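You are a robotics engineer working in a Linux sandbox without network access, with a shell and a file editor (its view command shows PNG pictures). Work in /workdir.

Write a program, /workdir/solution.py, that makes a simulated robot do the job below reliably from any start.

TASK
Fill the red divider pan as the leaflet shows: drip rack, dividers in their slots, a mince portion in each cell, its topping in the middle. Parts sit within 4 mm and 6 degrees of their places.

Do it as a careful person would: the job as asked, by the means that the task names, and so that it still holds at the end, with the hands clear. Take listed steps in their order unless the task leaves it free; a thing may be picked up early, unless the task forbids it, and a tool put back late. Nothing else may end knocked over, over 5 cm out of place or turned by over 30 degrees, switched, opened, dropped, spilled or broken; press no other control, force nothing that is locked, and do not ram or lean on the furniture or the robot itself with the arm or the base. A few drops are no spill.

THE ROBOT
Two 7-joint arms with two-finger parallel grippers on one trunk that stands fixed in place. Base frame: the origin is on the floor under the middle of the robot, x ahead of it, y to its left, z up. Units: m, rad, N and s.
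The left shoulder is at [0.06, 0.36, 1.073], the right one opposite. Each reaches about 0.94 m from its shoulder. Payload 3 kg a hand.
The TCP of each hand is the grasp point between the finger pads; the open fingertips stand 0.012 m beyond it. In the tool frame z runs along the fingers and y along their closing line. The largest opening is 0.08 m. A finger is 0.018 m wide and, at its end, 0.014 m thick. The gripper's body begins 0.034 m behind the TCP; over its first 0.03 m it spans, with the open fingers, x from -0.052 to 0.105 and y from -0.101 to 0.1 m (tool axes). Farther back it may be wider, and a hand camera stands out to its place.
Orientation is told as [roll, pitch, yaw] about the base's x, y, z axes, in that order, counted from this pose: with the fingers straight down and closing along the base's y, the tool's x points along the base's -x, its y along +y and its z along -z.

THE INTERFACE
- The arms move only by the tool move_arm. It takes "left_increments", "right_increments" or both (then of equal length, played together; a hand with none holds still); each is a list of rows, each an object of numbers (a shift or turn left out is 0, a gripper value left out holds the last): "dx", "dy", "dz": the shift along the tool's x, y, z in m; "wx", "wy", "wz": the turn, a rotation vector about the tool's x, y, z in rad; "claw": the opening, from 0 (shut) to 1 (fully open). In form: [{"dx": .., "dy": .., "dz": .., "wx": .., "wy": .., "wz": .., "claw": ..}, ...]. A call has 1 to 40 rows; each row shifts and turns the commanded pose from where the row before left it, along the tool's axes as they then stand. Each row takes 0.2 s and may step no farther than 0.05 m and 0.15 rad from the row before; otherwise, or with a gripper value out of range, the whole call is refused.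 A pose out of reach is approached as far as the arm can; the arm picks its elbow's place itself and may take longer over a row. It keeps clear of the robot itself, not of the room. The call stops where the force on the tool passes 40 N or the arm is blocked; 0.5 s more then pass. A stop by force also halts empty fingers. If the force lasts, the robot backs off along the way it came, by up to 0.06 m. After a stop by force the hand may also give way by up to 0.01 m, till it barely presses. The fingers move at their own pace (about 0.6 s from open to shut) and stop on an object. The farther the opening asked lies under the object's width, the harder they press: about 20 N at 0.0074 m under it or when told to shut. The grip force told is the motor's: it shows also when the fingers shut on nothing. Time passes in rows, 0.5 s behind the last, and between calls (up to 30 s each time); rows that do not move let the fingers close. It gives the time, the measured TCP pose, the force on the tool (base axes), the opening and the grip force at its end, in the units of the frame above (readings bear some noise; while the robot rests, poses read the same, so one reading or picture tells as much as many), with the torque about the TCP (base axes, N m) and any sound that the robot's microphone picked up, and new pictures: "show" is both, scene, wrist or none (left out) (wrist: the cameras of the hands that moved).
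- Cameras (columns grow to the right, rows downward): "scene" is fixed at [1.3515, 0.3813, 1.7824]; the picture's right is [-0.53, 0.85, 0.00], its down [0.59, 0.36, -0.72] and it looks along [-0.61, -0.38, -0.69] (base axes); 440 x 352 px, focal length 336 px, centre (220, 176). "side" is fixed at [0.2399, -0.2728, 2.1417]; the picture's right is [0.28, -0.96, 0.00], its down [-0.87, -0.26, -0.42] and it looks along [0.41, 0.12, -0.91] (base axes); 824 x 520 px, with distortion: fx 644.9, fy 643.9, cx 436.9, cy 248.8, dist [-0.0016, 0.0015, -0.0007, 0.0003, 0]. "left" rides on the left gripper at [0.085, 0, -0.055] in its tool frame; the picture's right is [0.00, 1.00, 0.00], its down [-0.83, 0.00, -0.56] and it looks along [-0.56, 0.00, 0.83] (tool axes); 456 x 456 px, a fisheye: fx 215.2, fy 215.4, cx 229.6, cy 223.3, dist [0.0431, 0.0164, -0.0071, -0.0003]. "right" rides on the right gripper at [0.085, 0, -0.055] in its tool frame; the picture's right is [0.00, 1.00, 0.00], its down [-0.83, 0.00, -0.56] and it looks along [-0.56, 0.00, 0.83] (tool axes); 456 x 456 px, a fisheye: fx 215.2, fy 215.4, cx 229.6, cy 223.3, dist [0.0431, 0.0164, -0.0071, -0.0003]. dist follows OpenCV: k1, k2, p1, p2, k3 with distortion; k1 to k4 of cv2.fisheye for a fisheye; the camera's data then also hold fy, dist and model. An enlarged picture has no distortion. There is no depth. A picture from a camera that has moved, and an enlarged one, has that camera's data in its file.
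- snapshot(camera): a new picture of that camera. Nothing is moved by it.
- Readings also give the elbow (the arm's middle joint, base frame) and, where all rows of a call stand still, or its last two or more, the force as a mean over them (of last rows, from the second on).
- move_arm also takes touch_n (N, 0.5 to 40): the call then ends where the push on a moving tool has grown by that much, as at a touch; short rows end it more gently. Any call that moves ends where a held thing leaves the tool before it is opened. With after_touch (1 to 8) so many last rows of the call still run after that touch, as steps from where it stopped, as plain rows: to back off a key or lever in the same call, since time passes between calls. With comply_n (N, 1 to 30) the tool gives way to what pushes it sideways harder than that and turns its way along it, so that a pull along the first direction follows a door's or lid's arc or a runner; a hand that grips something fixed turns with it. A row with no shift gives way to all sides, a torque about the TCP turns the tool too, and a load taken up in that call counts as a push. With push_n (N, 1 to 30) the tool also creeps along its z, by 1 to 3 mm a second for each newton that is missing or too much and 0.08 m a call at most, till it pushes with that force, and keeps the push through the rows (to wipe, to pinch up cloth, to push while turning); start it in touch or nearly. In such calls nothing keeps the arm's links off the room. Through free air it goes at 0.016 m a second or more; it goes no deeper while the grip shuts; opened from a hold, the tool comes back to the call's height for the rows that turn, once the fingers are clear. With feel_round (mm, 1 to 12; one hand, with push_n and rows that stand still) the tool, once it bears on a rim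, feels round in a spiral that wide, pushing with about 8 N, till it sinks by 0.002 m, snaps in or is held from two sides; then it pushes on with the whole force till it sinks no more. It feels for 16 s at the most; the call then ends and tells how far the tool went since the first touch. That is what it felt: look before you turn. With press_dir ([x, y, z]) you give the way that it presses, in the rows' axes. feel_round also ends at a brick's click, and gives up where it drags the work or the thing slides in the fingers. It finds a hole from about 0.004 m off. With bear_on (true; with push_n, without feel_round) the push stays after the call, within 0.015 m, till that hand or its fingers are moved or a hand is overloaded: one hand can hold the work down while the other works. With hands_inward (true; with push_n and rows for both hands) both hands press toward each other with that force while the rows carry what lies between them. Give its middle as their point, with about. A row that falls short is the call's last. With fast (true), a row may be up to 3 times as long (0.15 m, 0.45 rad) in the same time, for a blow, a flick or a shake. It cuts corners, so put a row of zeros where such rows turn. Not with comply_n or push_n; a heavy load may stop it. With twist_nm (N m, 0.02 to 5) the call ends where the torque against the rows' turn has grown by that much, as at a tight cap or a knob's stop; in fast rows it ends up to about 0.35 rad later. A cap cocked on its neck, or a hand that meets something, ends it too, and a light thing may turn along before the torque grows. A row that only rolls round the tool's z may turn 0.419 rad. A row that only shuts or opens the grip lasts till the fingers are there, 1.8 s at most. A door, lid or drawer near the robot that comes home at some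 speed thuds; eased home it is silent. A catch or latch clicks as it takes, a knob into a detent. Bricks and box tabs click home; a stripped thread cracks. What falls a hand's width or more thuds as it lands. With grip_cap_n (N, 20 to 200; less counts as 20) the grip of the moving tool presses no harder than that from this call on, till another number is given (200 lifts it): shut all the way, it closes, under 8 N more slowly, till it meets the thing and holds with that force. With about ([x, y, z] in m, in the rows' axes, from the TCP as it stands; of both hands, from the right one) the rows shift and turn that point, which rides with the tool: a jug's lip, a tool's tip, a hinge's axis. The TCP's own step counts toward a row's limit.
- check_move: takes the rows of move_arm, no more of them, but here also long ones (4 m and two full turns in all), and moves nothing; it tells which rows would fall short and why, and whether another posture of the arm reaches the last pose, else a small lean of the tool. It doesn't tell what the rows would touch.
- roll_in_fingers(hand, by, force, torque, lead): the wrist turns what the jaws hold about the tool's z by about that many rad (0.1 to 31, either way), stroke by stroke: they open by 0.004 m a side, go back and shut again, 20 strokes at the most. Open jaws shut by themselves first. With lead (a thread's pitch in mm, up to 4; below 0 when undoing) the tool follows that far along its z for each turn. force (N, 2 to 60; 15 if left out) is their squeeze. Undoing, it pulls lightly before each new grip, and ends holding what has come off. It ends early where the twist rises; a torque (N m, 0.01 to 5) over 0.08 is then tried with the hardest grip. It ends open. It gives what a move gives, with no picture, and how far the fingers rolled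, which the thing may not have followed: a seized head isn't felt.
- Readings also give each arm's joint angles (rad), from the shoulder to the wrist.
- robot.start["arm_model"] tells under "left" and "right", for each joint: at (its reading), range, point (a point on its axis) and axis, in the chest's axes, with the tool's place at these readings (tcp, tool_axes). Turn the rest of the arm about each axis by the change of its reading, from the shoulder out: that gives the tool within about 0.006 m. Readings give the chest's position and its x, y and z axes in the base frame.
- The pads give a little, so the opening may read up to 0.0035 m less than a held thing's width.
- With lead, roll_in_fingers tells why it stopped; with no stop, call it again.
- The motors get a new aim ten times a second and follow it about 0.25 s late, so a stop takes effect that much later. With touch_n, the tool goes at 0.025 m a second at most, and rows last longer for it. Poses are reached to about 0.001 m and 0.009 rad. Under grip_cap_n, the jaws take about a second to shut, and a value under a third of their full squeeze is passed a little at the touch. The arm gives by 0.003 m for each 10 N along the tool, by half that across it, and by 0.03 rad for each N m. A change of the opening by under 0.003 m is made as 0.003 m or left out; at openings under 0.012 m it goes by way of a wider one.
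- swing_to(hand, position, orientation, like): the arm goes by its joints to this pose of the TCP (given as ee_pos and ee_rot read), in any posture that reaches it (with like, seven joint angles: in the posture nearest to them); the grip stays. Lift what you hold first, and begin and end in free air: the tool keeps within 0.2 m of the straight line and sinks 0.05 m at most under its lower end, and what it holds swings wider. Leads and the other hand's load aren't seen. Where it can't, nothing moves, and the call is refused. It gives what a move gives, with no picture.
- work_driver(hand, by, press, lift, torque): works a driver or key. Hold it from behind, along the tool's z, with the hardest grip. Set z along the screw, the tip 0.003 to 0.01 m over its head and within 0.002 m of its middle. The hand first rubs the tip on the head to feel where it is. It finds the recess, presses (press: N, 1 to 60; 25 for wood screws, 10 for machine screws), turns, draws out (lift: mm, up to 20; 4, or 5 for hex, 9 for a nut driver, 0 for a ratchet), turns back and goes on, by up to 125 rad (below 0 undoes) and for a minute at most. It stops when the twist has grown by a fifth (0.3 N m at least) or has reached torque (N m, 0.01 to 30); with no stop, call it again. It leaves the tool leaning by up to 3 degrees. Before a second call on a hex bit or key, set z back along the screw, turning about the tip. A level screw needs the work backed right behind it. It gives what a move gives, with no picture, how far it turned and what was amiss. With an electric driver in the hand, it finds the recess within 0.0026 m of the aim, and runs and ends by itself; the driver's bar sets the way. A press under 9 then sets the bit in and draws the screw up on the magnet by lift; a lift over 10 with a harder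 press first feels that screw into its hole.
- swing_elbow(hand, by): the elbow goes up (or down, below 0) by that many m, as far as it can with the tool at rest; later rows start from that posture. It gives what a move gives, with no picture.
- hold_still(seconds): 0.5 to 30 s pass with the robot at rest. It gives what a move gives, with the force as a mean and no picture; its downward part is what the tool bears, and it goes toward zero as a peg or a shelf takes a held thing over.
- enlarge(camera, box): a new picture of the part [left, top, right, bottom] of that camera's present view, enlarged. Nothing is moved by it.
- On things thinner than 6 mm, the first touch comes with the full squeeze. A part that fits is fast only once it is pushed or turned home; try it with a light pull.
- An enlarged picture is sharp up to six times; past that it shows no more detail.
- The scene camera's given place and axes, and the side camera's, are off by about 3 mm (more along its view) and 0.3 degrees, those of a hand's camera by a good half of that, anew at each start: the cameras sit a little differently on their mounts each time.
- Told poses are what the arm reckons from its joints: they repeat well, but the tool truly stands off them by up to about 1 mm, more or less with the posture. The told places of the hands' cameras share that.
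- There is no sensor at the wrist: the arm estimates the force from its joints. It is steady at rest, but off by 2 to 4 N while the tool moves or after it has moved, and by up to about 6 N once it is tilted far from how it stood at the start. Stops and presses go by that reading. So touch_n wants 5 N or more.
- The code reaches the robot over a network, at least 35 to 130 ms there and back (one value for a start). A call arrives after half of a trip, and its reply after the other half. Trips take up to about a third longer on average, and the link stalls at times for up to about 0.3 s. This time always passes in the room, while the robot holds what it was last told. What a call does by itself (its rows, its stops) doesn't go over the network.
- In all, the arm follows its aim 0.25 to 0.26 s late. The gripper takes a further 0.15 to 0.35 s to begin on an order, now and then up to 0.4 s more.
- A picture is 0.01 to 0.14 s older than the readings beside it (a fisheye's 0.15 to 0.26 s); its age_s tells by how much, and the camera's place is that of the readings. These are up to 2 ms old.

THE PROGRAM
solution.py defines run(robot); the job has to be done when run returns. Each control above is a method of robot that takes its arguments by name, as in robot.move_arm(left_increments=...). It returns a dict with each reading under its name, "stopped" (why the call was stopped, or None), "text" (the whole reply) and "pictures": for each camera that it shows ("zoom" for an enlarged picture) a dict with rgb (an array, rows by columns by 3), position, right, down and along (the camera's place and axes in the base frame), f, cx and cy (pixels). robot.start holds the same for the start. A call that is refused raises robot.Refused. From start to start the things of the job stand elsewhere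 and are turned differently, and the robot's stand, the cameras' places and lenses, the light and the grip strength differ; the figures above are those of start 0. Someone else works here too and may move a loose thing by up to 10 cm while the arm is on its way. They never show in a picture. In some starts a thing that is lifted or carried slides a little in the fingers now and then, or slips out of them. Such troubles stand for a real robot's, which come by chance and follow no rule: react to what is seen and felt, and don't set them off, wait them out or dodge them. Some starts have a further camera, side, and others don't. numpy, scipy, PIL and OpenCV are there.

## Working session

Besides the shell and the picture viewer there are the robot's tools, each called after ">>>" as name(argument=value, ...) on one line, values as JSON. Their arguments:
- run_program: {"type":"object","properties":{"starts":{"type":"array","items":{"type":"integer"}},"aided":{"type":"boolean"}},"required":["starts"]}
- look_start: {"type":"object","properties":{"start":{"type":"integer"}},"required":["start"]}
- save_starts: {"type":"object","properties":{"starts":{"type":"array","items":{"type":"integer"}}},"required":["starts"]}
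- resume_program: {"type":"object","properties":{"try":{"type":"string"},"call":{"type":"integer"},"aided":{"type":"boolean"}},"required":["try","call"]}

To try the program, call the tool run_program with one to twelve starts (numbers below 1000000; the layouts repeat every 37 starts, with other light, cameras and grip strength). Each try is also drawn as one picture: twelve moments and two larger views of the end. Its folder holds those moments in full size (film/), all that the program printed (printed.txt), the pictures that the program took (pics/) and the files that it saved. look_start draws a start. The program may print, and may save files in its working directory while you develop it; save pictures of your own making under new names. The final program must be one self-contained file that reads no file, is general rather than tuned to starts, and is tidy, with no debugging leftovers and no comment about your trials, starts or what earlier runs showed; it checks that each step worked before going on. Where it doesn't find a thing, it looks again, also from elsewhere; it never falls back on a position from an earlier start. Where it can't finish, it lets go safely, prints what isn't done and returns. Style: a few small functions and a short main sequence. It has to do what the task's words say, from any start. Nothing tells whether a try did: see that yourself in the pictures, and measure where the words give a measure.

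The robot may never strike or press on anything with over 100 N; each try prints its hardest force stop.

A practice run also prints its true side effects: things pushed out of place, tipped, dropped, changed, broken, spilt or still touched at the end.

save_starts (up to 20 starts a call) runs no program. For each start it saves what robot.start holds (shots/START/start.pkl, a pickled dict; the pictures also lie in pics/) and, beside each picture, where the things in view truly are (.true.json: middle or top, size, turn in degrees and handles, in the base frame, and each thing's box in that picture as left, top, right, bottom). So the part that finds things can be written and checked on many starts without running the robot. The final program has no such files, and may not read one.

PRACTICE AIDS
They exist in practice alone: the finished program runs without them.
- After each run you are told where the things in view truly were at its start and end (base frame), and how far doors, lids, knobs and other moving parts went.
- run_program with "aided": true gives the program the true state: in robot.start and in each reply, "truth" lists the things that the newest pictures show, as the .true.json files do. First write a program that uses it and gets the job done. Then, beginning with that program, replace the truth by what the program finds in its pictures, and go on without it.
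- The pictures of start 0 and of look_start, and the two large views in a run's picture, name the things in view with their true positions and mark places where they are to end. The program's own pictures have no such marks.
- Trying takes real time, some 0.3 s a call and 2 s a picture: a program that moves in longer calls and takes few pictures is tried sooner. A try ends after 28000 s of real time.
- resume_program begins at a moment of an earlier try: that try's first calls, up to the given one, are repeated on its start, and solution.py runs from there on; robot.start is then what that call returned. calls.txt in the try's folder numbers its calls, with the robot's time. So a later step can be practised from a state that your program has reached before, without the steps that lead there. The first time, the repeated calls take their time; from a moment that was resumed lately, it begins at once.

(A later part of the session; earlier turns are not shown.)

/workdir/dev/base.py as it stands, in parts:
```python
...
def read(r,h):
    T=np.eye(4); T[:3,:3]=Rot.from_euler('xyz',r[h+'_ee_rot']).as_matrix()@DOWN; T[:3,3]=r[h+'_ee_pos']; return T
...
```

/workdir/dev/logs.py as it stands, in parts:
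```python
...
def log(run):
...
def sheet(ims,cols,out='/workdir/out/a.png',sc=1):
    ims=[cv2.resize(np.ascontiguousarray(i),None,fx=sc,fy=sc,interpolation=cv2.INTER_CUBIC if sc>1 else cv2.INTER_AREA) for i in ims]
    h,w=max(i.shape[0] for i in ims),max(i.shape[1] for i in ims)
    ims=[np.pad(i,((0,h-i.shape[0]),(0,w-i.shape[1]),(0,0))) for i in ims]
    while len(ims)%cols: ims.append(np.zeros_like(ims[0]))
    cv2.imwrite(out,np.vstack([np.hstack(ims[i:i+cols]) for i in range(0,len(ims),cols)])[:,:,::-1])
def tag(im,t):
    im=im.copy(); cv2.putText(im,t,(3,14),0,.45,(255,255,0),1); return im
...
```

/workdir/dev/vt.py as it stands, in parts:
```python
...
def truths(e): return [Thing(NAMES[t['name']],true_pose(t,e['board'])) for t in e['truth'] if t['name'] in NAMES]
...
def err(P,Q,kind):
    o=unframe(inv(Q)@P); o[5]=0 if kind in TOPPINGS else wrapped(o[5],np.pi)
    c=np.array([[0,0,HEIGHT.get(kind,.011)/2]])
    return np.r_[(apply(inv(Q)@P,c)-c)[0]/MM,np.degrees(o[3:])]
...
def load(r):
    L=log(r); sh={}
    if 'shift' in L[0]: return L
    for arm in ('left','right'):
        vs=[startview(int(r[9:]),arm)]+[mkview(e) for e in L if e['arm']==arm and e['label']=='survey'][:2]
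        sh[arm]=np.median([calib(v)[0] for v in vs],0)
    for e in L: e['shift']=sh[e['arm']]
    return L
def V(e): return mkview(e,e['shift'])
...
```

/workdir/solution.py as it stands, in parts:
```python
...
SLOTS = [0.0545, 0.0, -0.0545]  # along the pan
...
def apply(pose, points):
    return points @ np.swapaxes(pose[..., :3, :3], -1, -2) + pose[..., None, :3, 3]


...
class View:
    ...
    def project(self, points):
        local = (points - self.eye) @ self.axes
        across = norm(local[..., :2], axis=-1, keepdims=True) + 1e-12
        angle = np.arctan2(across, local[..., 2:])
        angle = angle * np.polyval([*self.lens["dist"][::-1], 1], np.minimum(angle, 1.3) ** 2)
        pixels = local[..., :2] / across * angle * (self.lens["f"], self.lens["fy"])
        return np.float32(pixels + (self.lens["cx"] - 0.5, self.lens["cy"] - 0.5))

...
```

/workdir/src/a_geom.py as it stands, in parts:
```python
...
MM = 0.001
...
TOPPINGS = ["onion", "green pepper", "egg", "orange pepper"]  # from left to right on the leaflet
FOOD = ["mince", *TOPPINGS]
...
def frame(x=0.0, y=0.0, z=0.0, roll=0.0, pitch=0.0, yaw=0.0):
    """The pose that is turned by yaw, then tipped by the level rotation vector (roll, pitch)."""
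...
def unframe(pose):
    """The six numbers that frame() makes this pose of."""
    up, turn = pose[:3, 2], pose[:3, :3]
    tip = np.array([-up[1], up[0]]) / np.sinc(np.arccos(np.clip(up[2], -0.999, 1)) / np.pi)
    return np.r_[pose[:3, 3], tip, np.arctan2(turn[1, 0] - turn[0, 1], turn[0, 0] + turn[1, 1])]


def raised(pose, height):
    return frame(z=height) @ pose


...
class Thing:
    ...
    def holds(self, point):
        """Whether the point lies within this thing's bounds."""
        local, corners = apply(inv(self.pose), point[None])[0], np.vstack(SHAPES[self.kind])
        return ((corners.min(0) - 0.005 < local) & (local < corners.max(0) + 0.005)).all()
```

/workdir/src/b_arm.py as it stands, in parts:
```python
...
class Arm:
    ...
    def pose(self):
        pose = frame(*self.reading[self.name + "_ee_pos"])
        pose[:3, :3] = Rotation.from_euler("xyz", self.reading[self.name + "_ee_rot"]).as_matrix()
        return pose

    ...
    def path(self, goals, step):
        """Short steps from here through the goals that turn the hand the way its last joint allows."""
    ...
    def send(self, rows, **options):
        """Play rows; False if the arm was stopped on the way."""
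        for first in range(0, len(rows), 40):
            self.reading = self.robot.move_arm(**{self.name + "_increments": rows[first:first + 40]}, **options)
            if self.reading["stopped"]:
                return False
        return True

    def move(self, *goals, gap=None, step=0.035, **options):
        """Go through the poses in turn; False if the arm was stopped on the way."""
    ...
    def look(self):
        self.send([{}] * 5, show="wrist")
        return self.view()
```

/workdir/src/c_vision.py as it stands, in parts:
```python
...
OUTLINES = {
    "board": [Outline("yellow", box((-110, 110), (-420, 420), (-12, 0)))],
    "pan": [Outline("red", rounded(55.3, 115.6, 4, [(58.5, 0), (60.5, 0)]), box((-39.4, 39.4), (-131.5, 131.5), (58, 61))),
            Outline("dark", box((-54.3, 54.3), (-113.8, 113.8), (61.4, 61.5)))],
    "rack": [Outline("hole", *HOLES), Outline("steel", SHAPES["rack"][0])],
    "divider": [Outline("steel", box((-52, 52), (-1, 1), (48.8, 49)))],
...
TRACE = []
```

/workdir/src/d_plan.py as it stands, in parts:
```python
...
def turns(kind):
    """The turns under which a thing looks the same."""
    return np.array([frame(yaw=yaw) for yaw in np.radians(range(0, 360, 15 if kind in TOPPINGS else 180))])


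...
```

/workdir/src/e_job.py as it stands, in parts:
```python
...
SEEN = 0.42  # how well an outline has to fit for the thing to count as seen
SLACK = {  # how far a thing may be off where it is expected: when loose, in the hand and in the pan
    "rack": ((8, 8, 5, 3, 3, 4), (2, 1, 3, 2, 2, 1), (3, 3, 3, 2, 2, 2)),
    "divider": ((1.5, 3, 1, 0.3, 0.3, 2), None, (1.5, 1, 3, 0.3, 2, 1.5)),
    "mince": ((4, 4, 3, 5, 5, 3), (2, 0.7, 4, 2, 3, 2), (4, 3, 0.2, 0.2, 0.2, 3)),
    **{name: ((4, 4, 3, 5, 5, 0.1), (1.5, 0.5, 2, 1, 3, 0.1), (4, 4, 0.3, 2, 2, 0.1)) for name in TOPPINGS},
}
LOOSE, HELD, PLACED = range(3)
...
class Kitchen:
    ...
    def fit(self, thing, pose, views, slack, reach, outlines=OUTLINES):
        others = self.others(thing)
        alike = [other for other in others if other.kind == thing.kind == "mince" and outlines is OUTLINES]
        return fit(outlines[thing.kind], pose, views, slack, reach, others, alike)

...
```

View /workdir/out/a.png

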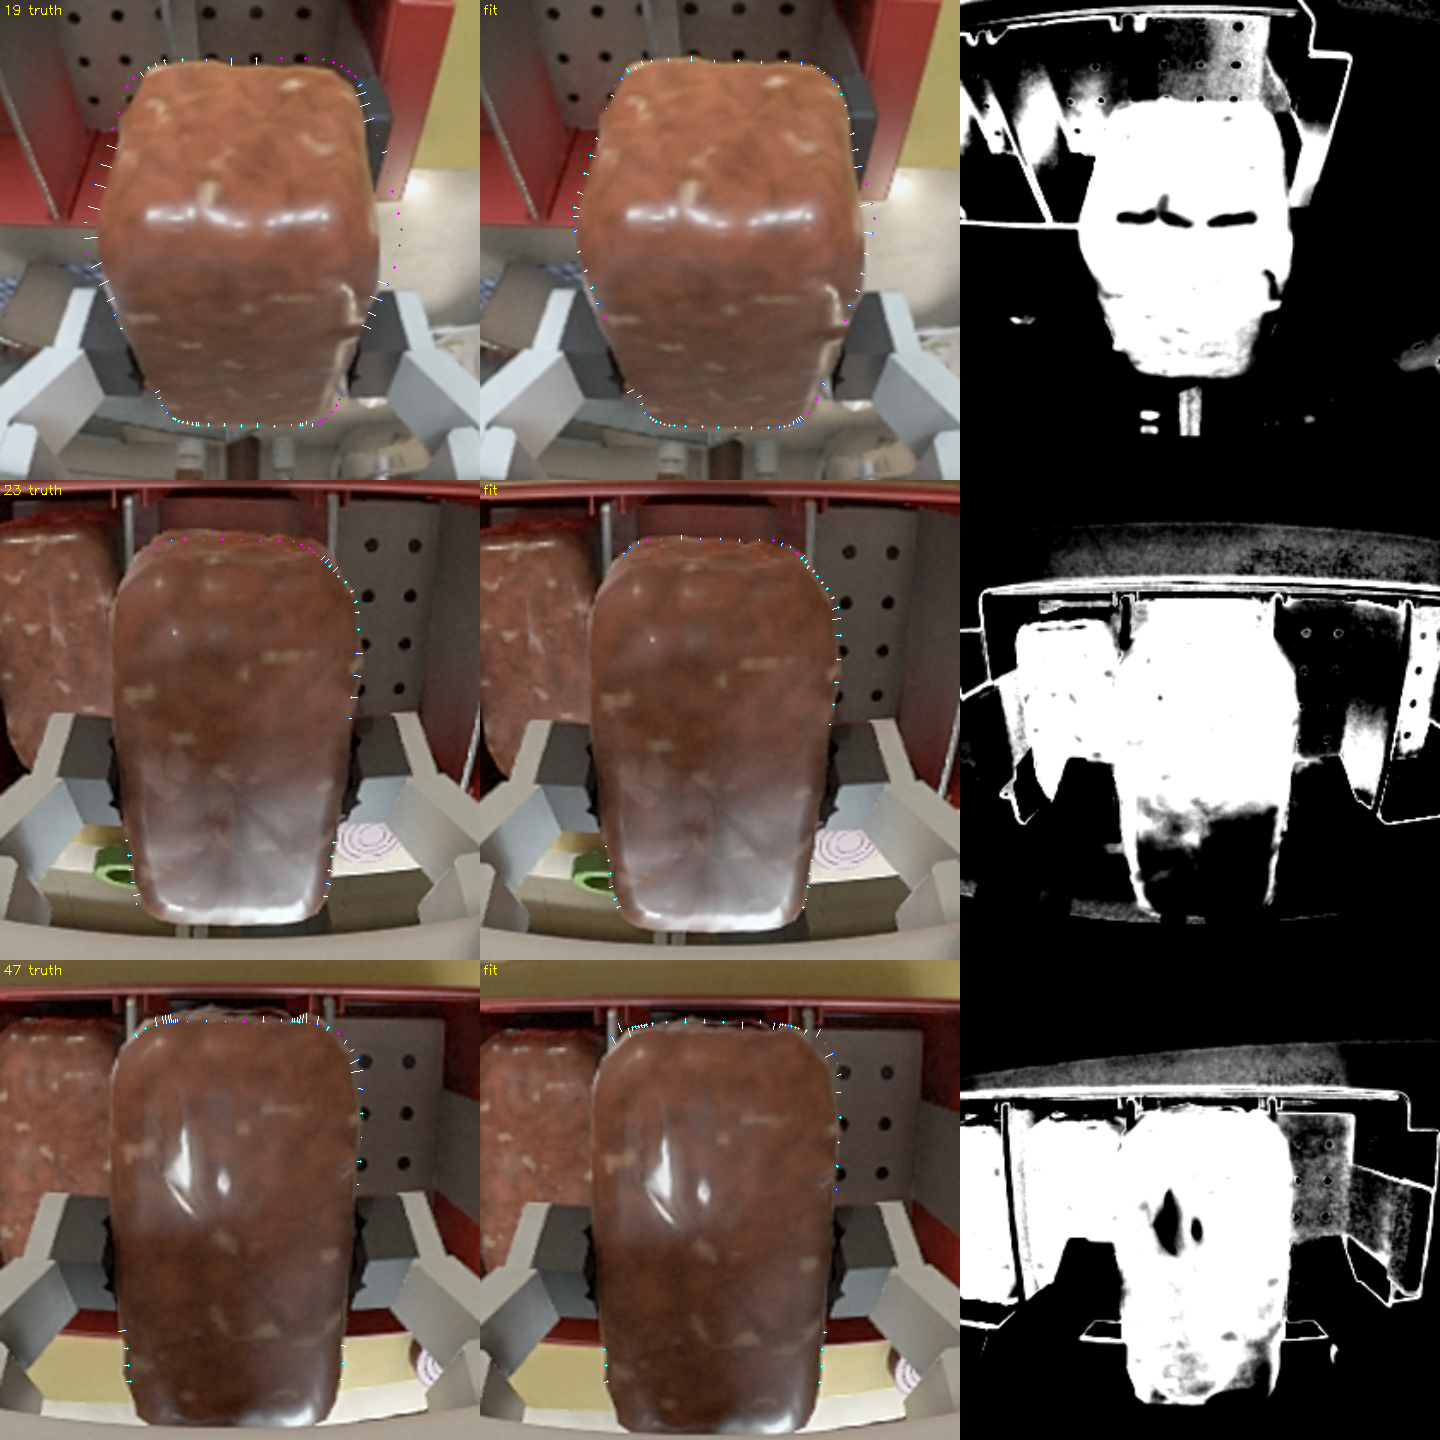

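```bash
cd /workdir; cat > dev/heldset.py <<'E'
exec(open('/workdir/dev/vt.py').read())
import glob,pickle
S=[]
for d in sorted(glob.glob('runs/0[12]*_start*')):
    r=d[5:]
    if int(r[:3])<16 or not glob.glob(d+'/log.pk?'): continue
    try: L=load(r)
    except Exception as x: print(r,x); continue
    for i,e in enumerate(L):
        if e['label']=='put' and e['kind'] in FOOD and L[i-1]['label']=='approach' and e['gap']>.03:
            c=[t for t in truths(e) if t.kind==e['kind']]
            if not c: continue
            t=min(c,key=lambda t:norm(t.pose[:3,3]-e['pose'][:3,3]))
            if norm(t.pose[:3,3]-e['pose'][:3,3])>.06: continue
            old=[p for k,p in L[i-1]['things'] if k==e['kind']]
            old=min(old,key=lambda p:norm(p[:2,3]-L[i-1]['pose'][:2,3]))
            e['others']=[(k,p) for k,p in e['things'] if k!=e['kind'] or norm(p[:3,3]-old[:3,3])>.02]
            e['true']=t.pose; e['id']=(r,i); e['pic']['rgb']=cv2.imencode('.png',e['pic']['rgb'])[1]; S.append(e)
pickle.dump(S,open('out/held.pkl','wb')); print(len(S))
E
python dev/heldset.py; cat dev/aidlib.py | head -40
```

```text
211


NAMES = {'red divider pan': 'pan', 'drip rack': 'rack', 'pan divider': 'divider', 'mince portion': 'mince', 'onion slice': 'onion',
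         'green pepper ring': 'green pepper', 'boiled egg slice': 'egg', 'orange pepper ring': 'orange pepper'}
HEIGHT = dict(pan=.062, rack=.084, divider=.049, mince=.042)


def true_pose(t, board):
    kind = NAMES[t['name']]
    yaw = np.radians(t['yaw']) + (0 if kind == 'divider' else np.pi / 2)
    e = (inv(board) @ [*t['centre'], 1])[:2]
    out = np.array([np.sign(e[0]), 0]) if abs(e[0]) - .11 > abs(e[1]) - .42 else np.array([0, np.sign(e[1])])
    if kind == 'rack':
        out = np.array([-np.sin(yaw), np.cos(yaw)]); out *= np.sign(out[1])
    tilt = np.radians(t['tilt']) * np.array([-out[1], out[0]])
    return frame(*t['centre'], *tilt, wrapped(yaw, np.pi)) @ frame(z=-HEIGHT.get(kind, .011) / 2)


def true_board(T):
    b = [t for t in T if t['name'] == 'long yellow board']
    if b:
        return frame(*b[0]['centre'][:2], BOARD, yaw=np.radians(b[0]['yaw'] + 90))
    dv = sorted([t['centre'] for t in T if t['name'] == 'pan divider'])
    return frame(dv[0][0] + .085, dv[0][1] - .29, BOARD)
```

```bash
cd /workdir; cat > dev/heldtest.py <<'E'
exec(open('/workdir/dev/vt.py').read())
import pickle
S=pickle.load(open('out/held.pkl','rb'))
for e in S:
    e['pic']['rgb']=cv2.imdecode(e['pic']['rgb'],1); kind=e['kind']
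    T=e['true']; T=max(T@turns(kind),key=lambda P:P[:3,1]@e['pose'][:3,1])
    if kind!='mince': T=frame(*T[:3,3],yaw=unframe(e['pose'])[5])
    e['true']=T
    lean=unframe(inv(frame(yaw=unframe(e['pose'])[5]))@e['pose'])[4]
    H=holds(kind); h=H[np.argmin([abs(unframe(x)[4]-lean) for x in H])]; e['nom']=e['pose']@inv(h)
def test(kinds,f,show=3.5):
    E=[]
    for e in S:
        if e['kind'] in kinds:
            P=f(e); E.append(err(P,e['true'],e['kind'])[:3])
            if abs(E[-1][[0,2]]).max()>show: print('  ',e['id'],E[-1],'nom',err(e['nom'],e['true'],e['kind'])[:3])
    E=np.array(E); print(len(E),'mean',E.mean(0),'sd',E.std(0),'max',abs(E).max(0))
def fitter(slack,reach=.004,outl=OUTLINES):
    def f(e):
        others=[Thing(k,p) for k,p in e['others']]; alike=[o for o in others if o.kind=='mince'==e['kind']]; TRACE.clear()
        P,q=fit(outl[e['kind']],e['nom'],[V(e)],slack,reach,others,alike)
        return P if q>SEEN else e['nom']
    return f
if __name__=='__main__':
    print('nominal'); test(['mince'],lambda e:e['nom']); test(TOPPINGS,lambda e:e['nom'])
    print('now'); test(['mince'],fitter(SLACK['mince'][HELD])); test(TOPPINGS,fitter(SLACK['egg'][HELD]))
    for sl in ((.3,.7,4,2,3,2),(.15,.7,2,2,1,2)):
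        print(sl); test(['mince'],fitter(sl))
E
python dev/heldtest.py
```

```text
nominal
   ('019_start38', 27) [0.29 0.23 4.37] nom [0.29 0.23 4.37]
   ('021_start49', 27) [ 0.11 -0.13  4.73] nom [ 0.11 -0.13  4.73]
   ('021_start59', 23) [ 0.37 -0.37  5.23] nom [ 0.37 -0.37  5.23]
   ('021_start59', 27) [-1.84 -1.24  9.45] nom [-1.84 -1.24  9.45]
105 mean [0.09 0.04 0.32] sd [1.   0.51 1.56] max [2.87 1.46 9.45]
   ('019_start41', 44) [ 3.98 -0.27 -3.45] nom [ 3.98 -0.27 -3.45]
   ('019_start48', 43) [ 3.08  0.97 -4.65] nom [ 3.08  0.97 -4.65]
   ('021_start59', 50) [-12.72  -0.99  -5.51] nom [-12.72  -0.99  -5.51]
   ('021_start65', 45) [ 3.6   0.56 -0.3 ] nom [ 3.6   0.56 -0.3 ]
106 mean [-0.46 -0.02 -0.5 ] sd [1.87 0.46 1.06] max [12.72  1.08  5.51]
now
   ('018_start40', 31) [ 3.66 -0.39 -4.18] nom [ 1.2  -0.67 -1.48]
   ('018_start51', 27) [ 3.88 -0.98 -0.16] nom [ 2.19 -0.73 -0.02]
   ('018_start51', 32) [ 4.42 -0.44 -2.36] nom [ 1.79 -0.06  0.71]
   ('019_start44', 30) [ 3.71  0.39 -0.24] nom [0.73 0.24 0.97]
   ('019_start45', 23) [ 4.36  0.31 -1.6 ] nom [2.49 0.47 0.82]
   ('019_start45', 29) [ 6.9  -0.03 -2.21] nom [1.35 0.08 1.38]
   ('019_start48', 23) [ 3.92 -1.65 -1.78] nom [ 1.64 -1.46 -0.12]
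   ('019_start54', 37) [ 4.06  0.56 -2.65] nom [-0.37  0.43  0.57]
   ('019_start58', 38) [6.47 0.76 0.38] nom [0.61 0.8  1.34]
   ('021_start49', 30) [ 0.29  0.7  -3.68] nom [ 0.04  0.32 -0.87]
   ('021_start49', 39) [ 2.16 -0.72 -3.54] nom [ 0.57 -0.43 -1.2 ]
   ('021_start57', 19) [ 3.68 -1.09 -3.24] nom [ 2.2  -0.24 -0.87]
   ('021_start57', 23) [-8.87 -0.2   2.96] nom [-1.05 -0.1   0.39]
   ('021_start59', 31) [-3.61  0.9  -1.7 ] nom [ 0.52  0.52 -0.36]
   ('021_start64', 33) [ 1.99 -0.58 -3.54] nom [ 0.89 -0.02 -1.87]
105 mean [ 1.05 -0.04 -0.99] sd [2.05 0.75 1.22] max [8.87 2.18 4.18]
   ('019_start41', 44) [ 3.62 -0.16 -1.16] nom [ 3.98 -0.27 -3.45]
   ('021_start59', 50) [-12.44  -1.04  -2.11] nom [-12.72  -0.99  -5.51]
   ('021_start65', 45) [ 3.84  0.52 -0.17] nom [ 3.6   0.56 -0.3 ]
106 mean [-0.14 -0.12 -0.45] sd [1.78 0.64 0.94] max [12.44  2.11  2.79]
(0.3, 0.7, 4, 2, 3, 2)
   ('018_start40', 31) [ 1.4  -0.3  -4.44] nom [ 1.2  -0.67 -1.48]
   ('019_start52', 25) [-0.09  0.33  4.55] nom [ 0.43 -0.02 -0.56]
   ('019_start54', 37) [-0.23  1.01  3.59] nom [-0.37  0.43  0.57]
   ('021_start49', 30) [ 0.38  0.7  -3.84] nom [ 0.04  0.32 -0.87]
105 mean [ 0.23  0.06 -0.28] sd [1.   0.75 1.39] max [2.97 3.05 4.55]
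(0.15, 0.7, 2, 2, 1, 2)
   ('018_start40', 31) [ 1.23 -0.25 -4.37] nom [ 1.2  -0.67 -1.48]
105 mean [ 0.13  0.09 -0.26] sd [0.99 0.73 1.09] max [2.89 2.95 4.37]
```

```bash
cd /workdir; grep -l LOST runs/*/notes.txt | while read f; do echo == $f; grep -B4 -A4 LOST $f | cut -c1-140 | head -24; done | head -120; ls -d runs/0[12]* | wc -l
```

```text
== runs/019_start58/notes.txt
267 BAD 24 mince 82 0.79 [1.4, 2.1, -0.0] [-0.0, 0.0, -1.0] true [-0.8, -1.3, 0.0] 0 1
279 pre 25 mince 0.85 err[-0.6, 0.1, -0.1] tilt 0/0 yaw -0.1
284 pinch right 45.6 5.5 lean [-0.0, -10.0, -3.0]
288 STOP  the held thing left the tool; the [787.0, -153.7, 978.3] 44.4 0.1
291 LOST mince
295 BAD 26 mince 28 0.13 unseen true [-0.8, 53.7, 0.0] 0 1
321 SURVEY 30 missing []
344 pre 31 mince 0.61 err[0.4, 0.3, 0.2] tilt 0/0 yaw -1.3
350 pinch right 45.9 6.1 lean [21.0, -34.0, 31.0]
353 STOP  the held thing left the tool; the [795.3, -131.1, 978.2] 44.4 0.1
356 LOST mince
361 BAD 32 mince 28 0.18 unseen true [-0.8, 53.7, 0.0] 0 1
386 SURVEY 36 missing []
386    onion err[-7.0, 3.6, -4.0] tilt 28/24 yaw 0.0
409 pre 37 mince 0.59 err[0.1, 0.5, 0.1] tilt 0/0 yaw -0.5
60
```

```bash
cd /workdir; grep -h -A3 "pre .* rack" runs/019*/notes.txt runs/021*/notes.txt | grep held | cut -c1-120; cat > /tmp/a.py <<'E'
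__name__='x'
exec(open('/workdir/dev/heldtest.py').read())
for sl in ((.1,.1,3,.3,1,.3),(.1,.1,1.5,.3,.3,.3),(.1,.1,.7,.1,.1,.1)):
    print(sl); test(['mince'],fitter(sl))
for sl in ((.1,.1,2,.1,.1,.1),(1,.1,1,.1,3,.1)):
    print(sl); test(TOPPINGS,fitter(sl))
E
python /tmp/a.py
```

```text
165 held 15 0.73 [-0.4, -1.3, 0.4] [-0.0, 0.0, -0.0] err[-0.4, -1.0, 1.9] tilt 1/0 yaw -0.0
71 held 7 0.9 [-0.7, -2.2, -0.1] [-0.0, 0.0, 0.0] err[-1.3, -0.4, 0.5] tilt 0/1 yaw 0.5
117 held 11 0.77 [-1.0, -1.0, -0.4] [-1.0, -0.0, 0.0] err[-0.5, -0.8, 0.0] tilt 1/1 yaw -0.2
122 held 11 0.9 [-1.0, -0.6, 0.5] [-0.0, 0.0, -0.0] err[-0.8, -0.5, -0.1] tilt 1/0 yaw -0.1
91 held 7 0.86 [0.3, -1.0, 2.2] [-0.0, 0.0, 0.0] err[0.8, 1.6, 0.2] tilt 0/1 yaw 0.7
116 held 11 0.87 [-1.2, -1.4, -0.2] [-0.0, 0.0, 0.0] err[-0.8, 1.4, 1.3] tilt 0/1 yaw -0.5
85 held 7 0.84 [-1.9, -1.3, -0.2] [-0.0, -0.0, 0.0] err[2.2, 2.2, -0.5] tilt 0/1 yaw -0.0
89 held 7 0.86 [1.3, -1.4, -1.4] [-0.0, -0.0, 0.0] err[-0.3, 1.9, -1.3] tilt 1/1 yaw -0.3
72 held 7 0.89 [0.4, -1.5, 1.0] [-0.0, -0.0, 0.0] err[-0.4, 1.4, 0.2] tilt 0/1 yaw 0.2
82 held 7 0.83 [-0.9, 0.6, 0.5] [1.0, 0.0, 0.0] err[-0.7, 0.4, -0.4] tilt 0/0 yaw 0.2
85 held 7 0.9 [-1.6, -0.7, 0.5] [-0.0, 0.0, 0.0] err[-0.5, -0.2, 0.7] tilt 0/1 yaw 0.3
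77 held 7 0.88 [-1.0, 0.3, 0.5] [-0.0, -0.0, 0.0] err[1.0, -0.3, -0.0] tilt 1/1 yaw -0.2
126 held 15 0.78 [-0.9, -1.5, -0.0] [-1.0, -0.0, 0.0] err[-1.4, -0.5, 0.1] tilt 0/1 yaw -0.1
61 held 7 0.8 [-0.4, -0.7, 1.7] [-0.0, -0.0, 0.0] err[-1.7, -0.7, -0.1] tilt 1/1 yaw 0.3
66 held 7 0.78 [-0.2, -1.6, -1.3] [-0.0, -0.0, 0.0] err[0.5, -1.2, 0.6] tilt 1/1 yaw 0.3
66 held 7 0.79 [-0.2, 0.5, 1.3] [-0.0, -0.0, 0.0] err[-0.7, 0.4, 0.4] tilt 0/1 yaw -0.3
76 held 7 0.84 [-0.2, -0.3, 0.2] [0.0, 0.0, 0.0] err[-0.6, 0.7, 0.1] tilt 0/1 yaw 0.6
95 held 11 0.75 [-0.3, -1.1, 0.3] [-1.0, 0.0, -0.0] err[-1.0, -1.6, 0.6] tilt 0/1 yaw 0.0
73 held 7 0.81 [-0.8, -0.6, 0.5] [-0.0, 0.0, 0.0] err[-1.2, -0.5, 0.2] tilt 0/0 yaw -0.2
65 held 7 0.86 [-1.6, -1.4, -0.3] [-0.0, -0.0, 0.0] err[1.0, -0.4, 0.4] tilt 0/1 yaw 0.4
130 held 15 0.8 [0.6, -0.6, -0.5] [-0.0, -0.0, -0.0] err[-0.9, 0.2, -0.6] tilt 0/1 yaw -0.7
109 held 11 0.86 [-1.3, -0.1, -0.2] [-0.0, -0.0, -0.0] err[0.5, -0.3, -0.1] tilt 1/1 yaw -0.3
65 held 7 0.82 [-0.1, -0.6, 0.3] [-1.0, -0.0, -0.0] err[0.1, 1.0, 0.2] tilt 1/1 yaw -0.4
92 held 11 0.83 [0.2, -0.7, -1.4] [-0.0, -0.0, -0.0] err[-0.6, -0.3, -0.0] tilt 0/0 yaw 0.3
(0.1, 0.1, 3, 0.3, 1, 0.3)
   ('018_start40', 31) [ 1.16 -0.63 -4.53] nom [ 1.2  -0.67 -1.48]
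   ('021_start65', 31) [ 2.33 -1.14 -4.57] nom [ 2.34 -1.12  0.98]
105 mean [ 0.11  0.05 -0.24] sd [0.98 0.5  1.35] max [2.88 1.43 4.57]
(0.1, 0.1, 1.5, 0.3, 0.3, 0.3)
   ('021_start59', 27) [-1.84 -1.24  9.45] nom [-1.84 -1.24  9.45]
105 mean [ 0.11  0.05 -0.16] sd [1.   0.51 1.36] max [2.87 1.43 9.45]
(0.1, 0.1, 0.7, 0.1, 0.1, 0.1)
   ('021_start49', 27) [ 0.1  -0.15  3.64] nom [ 0.11 -0.13  4.73]
   ('021_start59', 27) [-1.84 -1.24  9.45] nom [-1.84 -1.24  9.45]
105 mean [0.1  0.05 0.02] sd [1.   0.51 1.3 ] max [2.86 1.43 9.45]
(0.1, 0.1, 2, 0.1, 0.1, 0.1)
   ('019_start41', 44) [ 3.98 -0.26 -2.7 ] nom [ 3.98 -0.27 -3.45]
   ('019_start54', 43) [ 2.62  0.71 -5.16] nom [2.67 0.78 1.25]
   ('021_start59', 50) [-12.72  -0.99  -5.51] nom [-12.72  -0.99  -5.51]
   ('021_start65', 45) [ 3.61  0.55 -0.05] nom [ 3.6   0.56 -0.3 ]
106 mean [-0.46 -0.02 -0.22] sd [1.86 0.46 1.22] max [12.72  1.07  5.51]
(1, 0.1, 1, 0.1, 3, 0.1)
   ('019_start41', 44) [ 4.29 -0.27 -1.47] nom [ 3.98 -0.27 -3.45]
   ('021_start59', 50) [-12.32  -1.    -2.29] nom [-12.72  -0.99  -5.51]
   ('021_start65', 45) [ 3.82  0.55 -0.16] nom [ 3.6   0.56 -0.3 ]
106 mean [-0.23 -0.02 -0.39] sd [1.82 0.46 0.85] max [12.32  1.08  2.78]
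```

```bash
cd /workdir; cp solution.py /tmp/solution_dev.py; cat src/a_geom.py src/c_vision.py src/b_arm.py > solution.py; cat >> solution.py <<'E'


def run(robot):
    arm = Arm(robot, "left", 1)
    home = arm.pose
    def show(tag):
        r = arm.reading
        print(tag, ((arm.pose - home)[:3, 3] * 1000).round(1), 'F', np.round(r['left_wrist_force'], 1), 'T', np.round(r['left_torque'], 2), bool(r['stopped']))
    show('start')
    for dx, dy in ((0, 0), (2, 0), (-8, 0), (-3, 4), (-3, -4), (-3, 2.5), (-3, -2.5), (-3, 0)):
        top = frame(dx * MM, dy * MM) @ home
        arm.move(top); show(f'over {dx} {dy}')
        for _ in range(2):
            done = arm.move(raised(top, -0.028), touch_n=6); show('  down')
            if done: break
        arm.send([{}] * 3); show('  still')
        arm.move(raised(arm.pose, 0.02)); show('  up')
        arm.look()
E
```

```text
(no output)
```

>>> resume_program(try="021_start63", call=82, aided=true)

```text
start 63: the program ran to its end; ended at 275 s after 48 calls; force stops 0; side effects: none; picture: runs/022_start63/film.png
truly, at the start (base frame, m): red divider pan middle [0.776, 0.139, 0.953], turned -90.0 degrees; drip rack middle [0.802, 0.414, 0.964], turned -90.0 degrees; pan divider middle [0.71, 0.469, 0.946], turned -90.0 degrees; pan divider middle [0.71, 0.334, 0.946], turned -90.0 degrees; pan divider middle [0.667, 0.404, 0.946], turned -90.0 degrees; mince portion middle [0.801, -0.048, 0.943], turned -88.0 degrees; onion slice middle [0.666, -0.21, 0.927], turned 114.0 degrees; mince portion middle [0.801, -0.124, 0.943], turned -93.0 degrees; green pepper ring middle [0.671, 0.031, 0.927], turned -161.0 degrees; mince portion middle [0.801, -0.2, 0.943], turned -89.0 degrees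; boiled egg slice middle [0.657, -0.098, 0.927], turned -145.0 degrees; mince portion middle [0.743, -0.317, 0.941], turned 49.0 degrees; orange pepper ring middle [0.644, 0.14, 0.927], turned -48.0 degrees; long yellow board middle [0.751, 0.114, 0.922], turned -90.0 degrees
truly, at the end (base frame, m): red divider pan middle [0.781, 0.139, 0.953], turned -90.0 degrees; drip rack middle [0.78, 0.138, 0.968], turned 90.0 degrees; pan divider middle [0.778, 0.085, 0.982], turned -1.0 degrees; pan divider middle [0.781, 0.193, 0.959], turned 1.0 degrees; pan divider middle [0.782, 0.139, 0.959], turned 0.0 degrees; mince portion middle [0.801, -0.048, 0.943], turned -88.0 degrees; onion slice middle [0.666, -0.21, 0.927], turned 114.0 degrees; mince portion middle [0.801, -0.124, 0.943], turned -93.0 degrees; green pepper ring middle [0.671, 0.031, 0.927], turned -161.0 degrees; mince portion middle [0.801, -0.2, 0.943], turned -89.0 degrees; boiled egg slice middle [0.657, -0.098, 0.927], turned -145.0 degrees; mince portion middle [0.743, -0.317, 0.941], turned 49.0 degrees; orange pepper ring middle [0.644, 0.14, 0.927], turned -48.0 degrees; long yellow board middle [0.751, 0.114, 0.922], turned -90.0 degrees; loaf tin middle [1.074, 0.12, 0.948], turned -118.0 degrees; meatloaf mix middle [1.074, 0.121, 0.934]
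2.7] T [-0.01 -0.03 -0.12] False
  down [  1.4  -0.2 -12.5] F [-2.4  0.5 -1.3] T [-0.06 -0.27  0.02] True
  down [  1.5  -0.5 -13.8] F [-2.1  0.4 -2.6] T [-0.06 -0.32 -0.06] True
  still [  1.6  -0.5 -13.7] F [-2.   0.3 -2.7] T [-0.06 -0.31 -0.05] False
  up [ 1.8 -0.3  6. ] F [ 0.3  0.6 -0.3] T [-0.09 -0.01 -0.12] False
over -8 0 [-7.7  0.1  0.4] F [-1.2  0.   0.1] T [ 0.09 -0.09 -0.02] False
  down [ -7.8  -0.1 -12.1] F [-0.6  1.6 -0.7] T [-0.03 -0.06  0.  ] True
  down [ -7.8  -0.2 -13.1] F [-1.   0.1 -0.5] T [ 0.16 -0.12  0.05] True
  still [ -7.8  -0.2 -12.8] F [-1.1 -0.1 -0.5] T [ 0.18 -0.14  0.03] False
  up [-8.2 -1.   6.4] F [-1.7 -0.2 -3.6] T [ 0.14 -0.3   0.03] False
over -3 4 [-3.   4.1  0.8] F [-0.7  0.8  0.1] T [-0.06 -0.19 -0.13] False
  down [ -3.2   4.  -14.5] F [-2.  -0.3 -0.5] T [ 0.03 -0.28 -0.06] True
  down [ -2.1   4.  -15.3] F [-1.7  0.2 -1.4] T [-0.06 -0.21 -0.02] True
  still [ -2.5   3.7 -15. ] F [-2.6  0.4 -0.8] T [-0.06 -0.31 -0.03] False
  up [-2.8  3.7  4. ] F [ 0.2  0.1 -0.5] T [-0.01 -0.11 -0.11] False
over -3 -4 [-3.6 -3.6  0. ] F [-0.4  1.3 -0.1] T [-0.14 -0.07 -0.04] False
  down [ -2.6  -4.4 -19. ] F [0.3 0.4 0.9] T [-0.03  0.05  0.  ] True
  down [ -2.6  -4.3 -19.5] F [ 0.4 -0.3  0. ] T [ 0.09  0.06 -0.08] True
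  still [ -2.6  -4.3 -19.3] F [ 0.3 -0.2 -0.1] T [ 0.09  0.05 -0.09] False
  up [-3.  -4.   0.9] F [ 0.5 -0.6 -1.1] T [-0.04  0.09 -0.12] False
over -3 2.5 [-2.6  2.1  0.2] F [ 0.7  2.  -2.1] T [-0.31  0.   -0.09] False
  down [ -2.3   2.4 -20.7] F [ 0.1 -1.5 -3.1] T [0.21 0.12 0.03] True
  down [ -3.3   2.9 -21.4] F [ 0.2 -1.4 -2.2] T [0.25 0.16 0.1 ] True
  still [ -3.2   2.9 -21.4] F [ 0.  -1.5 -2.6] T [0.23 0.16 0.1 ] False
  up [-3.2  2.7 -1.3] F [-1.1  0.7 -1.4] T [-0.06 -0.1  -0.06] False
over -3 -2.5 [-3.1 -2.1 -0.9] F [ 0.1  0.2 -0.9] T [-0.04  0.11 -0.01] False
  down [ -2.8  -2.6 -22.3] F [ 1.1  1.3 -0.6] T [-0.03  0.16  0.07] True
  down [ -2.7  -2.7 -22.8] F [ 0.5  1.4 -1. ] T [-0.05  0.06  0.07] True
  still [ -2.6  -2.7 -22.8] F [ 0.5  1.3 -1.1] T [-0.06  0.06  0.06] False
  up [-2.9 -3.  -3.3] F [-1.   1.3 -1.5] T [-0.02 -0.21 -0.02] False
over -3 0 [-2.9 -0.2  0.2] F [ 0.   0.5 -1.3] T [ 0.13 -0.14 -0.08] False
  down [ -2.7   0.1 -23.1] F [-0.5  0.6 -0.1] T [-0.04 -0.14  0.02] True
  down [ -2.6   0.  -23.6] F [-0.8  0.7 -0.6] T [-0.11 -0.16  0.03] True
  still [ -2.5   0.1 -23.9] F [-0.9  0.6 -0.6] T [-0.11 -0.17  0.05] False
  up [-3.  -0.4 -3.9] F [ 0.   0.1 -0.1] T [-0.02 -0.12 -0.11] True
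```

```bash
cd /workdir; head -8 runs/022_start63/printed.txt; ls runs/022_start63/pics | tail -12; cat > /tmp/a.py <<'E'
import sys; sys.path.insert(0,'/workdir/dev')
from logs import *
fs=sorted(glob.glob('/workdir/runs/022_start63/pics/*left.png'))[-8:]
sheet([tag(cv2.resize(cv2.imread(f)[110:330,150:310,::-1],None,fx=2.6,fy=2.6,interpolation=cv2.INTER_CUBIC),f[-14:]) for f in fs],4)
E
python /tmp/a.py
```

```text
start [0. 0. 0.] F [-1.1  0.7 -0.7] T [-0.01 -0.09 -0.1 ] False
over 0 0 [0. 0. 0.] F [-1.   0.6 -0.7] T [-0.02 -0.08 -0.11] False
  down [ -0.3   0.  -12.9] F [-2.3  0.4  1.7] T [-0.05 -0.16  0.01] True
  down [ -0.2   0.  -14.6] F [-1.3  0.   0.2] T [-0.09 -0.18 -0.12] True
  still [ -0.4  -0.2 -14.3] F [-1.4  0.   0.3] T [-0.09 -0.15 -0.12] False
  up [0.  0.3 5.4] F [-0.6  0.2 -1.4] T [-0.05 -0.03 -0.06] False
over 2 0 [ 1.5 -0.6  0.3] F [ 0.1  0.6 -2.7] T [-0.01 -0.03 -0.12] False
  down [  1.4  -0.2 -12.5] F [-2.4  0.5 -1.3] T [-0.06 -0.27  0.02] True
125_left.json
125_left.png
131_left.json
131_left.png
138_left.json
138_left.png
144_left.json
144_left.png
151_left.json
151_left.png
157_left.json
157_left.png
```

View /workdir/out/a.png

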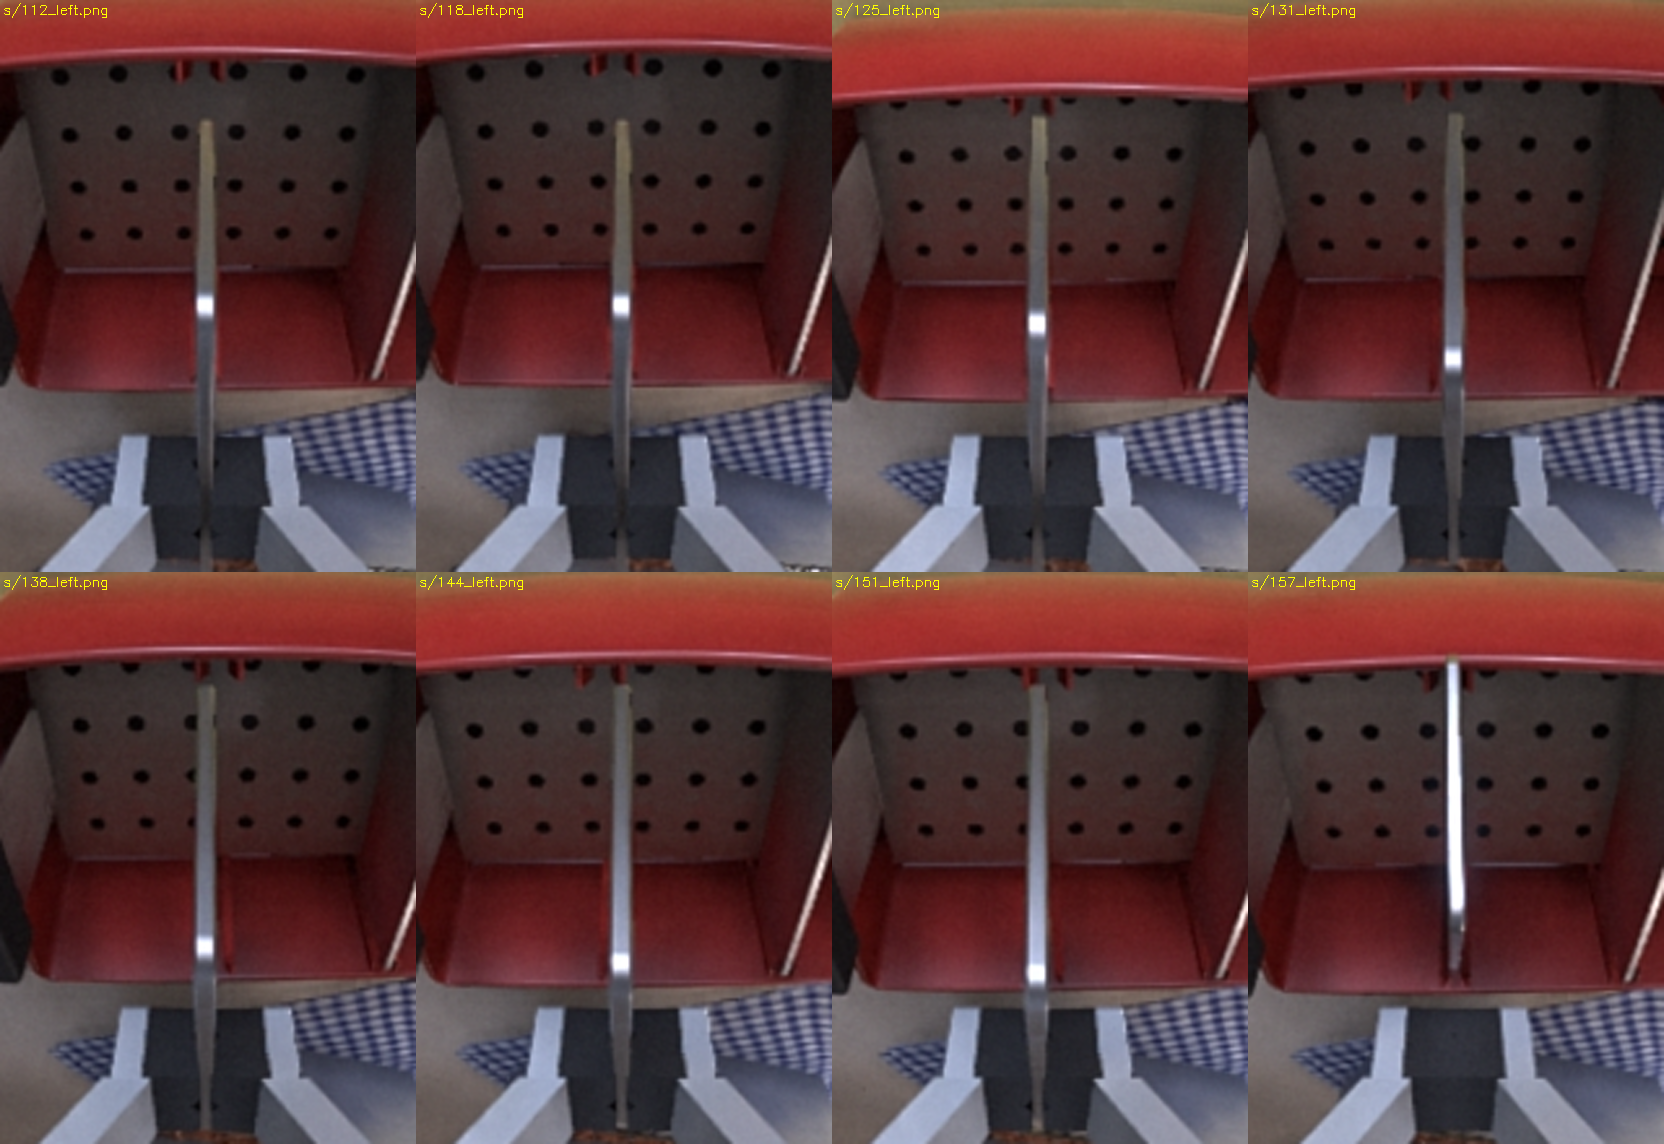

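```bash
cd /workdir; cp /tmp/solution_dev.py solution.py; cat > dev/divset.py <<'E'
exec(open('/workdir/dev/vt.py').read())
import glob,pickle
S=[]
for d in sorted(glob.glob('runs/0[12]*_start*')):
    r=d[5:]
    if int(r[:3])<16 or not glob.glob(d+'/log.pk?'): continue
    L=load(r)
    for i,e in enumerate(L):
        if e['label']=='put' and e['kind']=='divider' and e['gap']<.01:
            c=[t for t in truths(e) if t.kind=='divider']; p=[t for t in truths(e) if t.kind=='pan']
            if not c or not p: continue
            t=min(c,key=lambda t:norm(t.pose[:3,3]-e['pose'][:3,3]))
            e['first']=L[i-1]['label']=='approach'; e['true']=t.pose; e['truepan']=p[0].pose; e['id']=(r,i)
            e['pic']['rgb']=cv2.imencode('.png',e['pic']['rgb'])[1]; S.append(e)
pickle.dump(S,open('out/div.pkl','wb')); print(len(S),sum(e['first'] for e in S))
E
python dev/divset.py; cat > dev/divtest.py <<'E'
exec(open('/workdir/dev/vt.py').read())
import pickle
S=pickle.load(open('out/div.pkl','rb'))
for e in S:
    e['pic']['rgb']=cv2.imdecode(e['pic']['rgb'],1)
    lean=unframe(inv(frame(yaw=unframe(e['pose'])[5]))@e['pose'])[4]
    H=holds('divider'); h=H[np.argmin([abs(unframe(x)[4]-lean) for x in H])]; e['nom']=e['pose']@inv(h)
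    e['pan']=[p for k,p in e['things'] if k=='pan'][0]
    e['along']=min(SLOTS,key=lambda y:abs(y-(inv(e['pan'])@e['nom'])[1,3]))
F=[e for e in S if e['first']]
def crop(e,half=45,sc=3,pts=()):
    v=V(e); c=v.project(apply(e['nom'],np.array([[-.05*np.sign(e['nom'][0,0]),0,0]])))[0].astype(int)+(0,20); lo=np.maximum(c-(half*2//3,half),0)
    im=cv2.resize(v.lens['rgb'][lo[1]:lo[1]+2*half,lo[0]:lo[0]+4*half//3],None,fx=sc,fy=sc,interpolation=cv2.INTER_CUBIC); im=(255*(im/255.)**.75).astype(np.uint8)
    for col,P in pts:
        for p in (v.project(P)+.5-lo)*sc: cv2.circle(im,tuple(np.int32(p)),1,col,-1)
    return tag(im,e['id'][0][9:]+' %d'%e['id'][1])
if __name__=='__main__':
    sheet([crop(e) for e in F[1::3]],10)
E
python dev/divtest.py
```

```text
154 102
```

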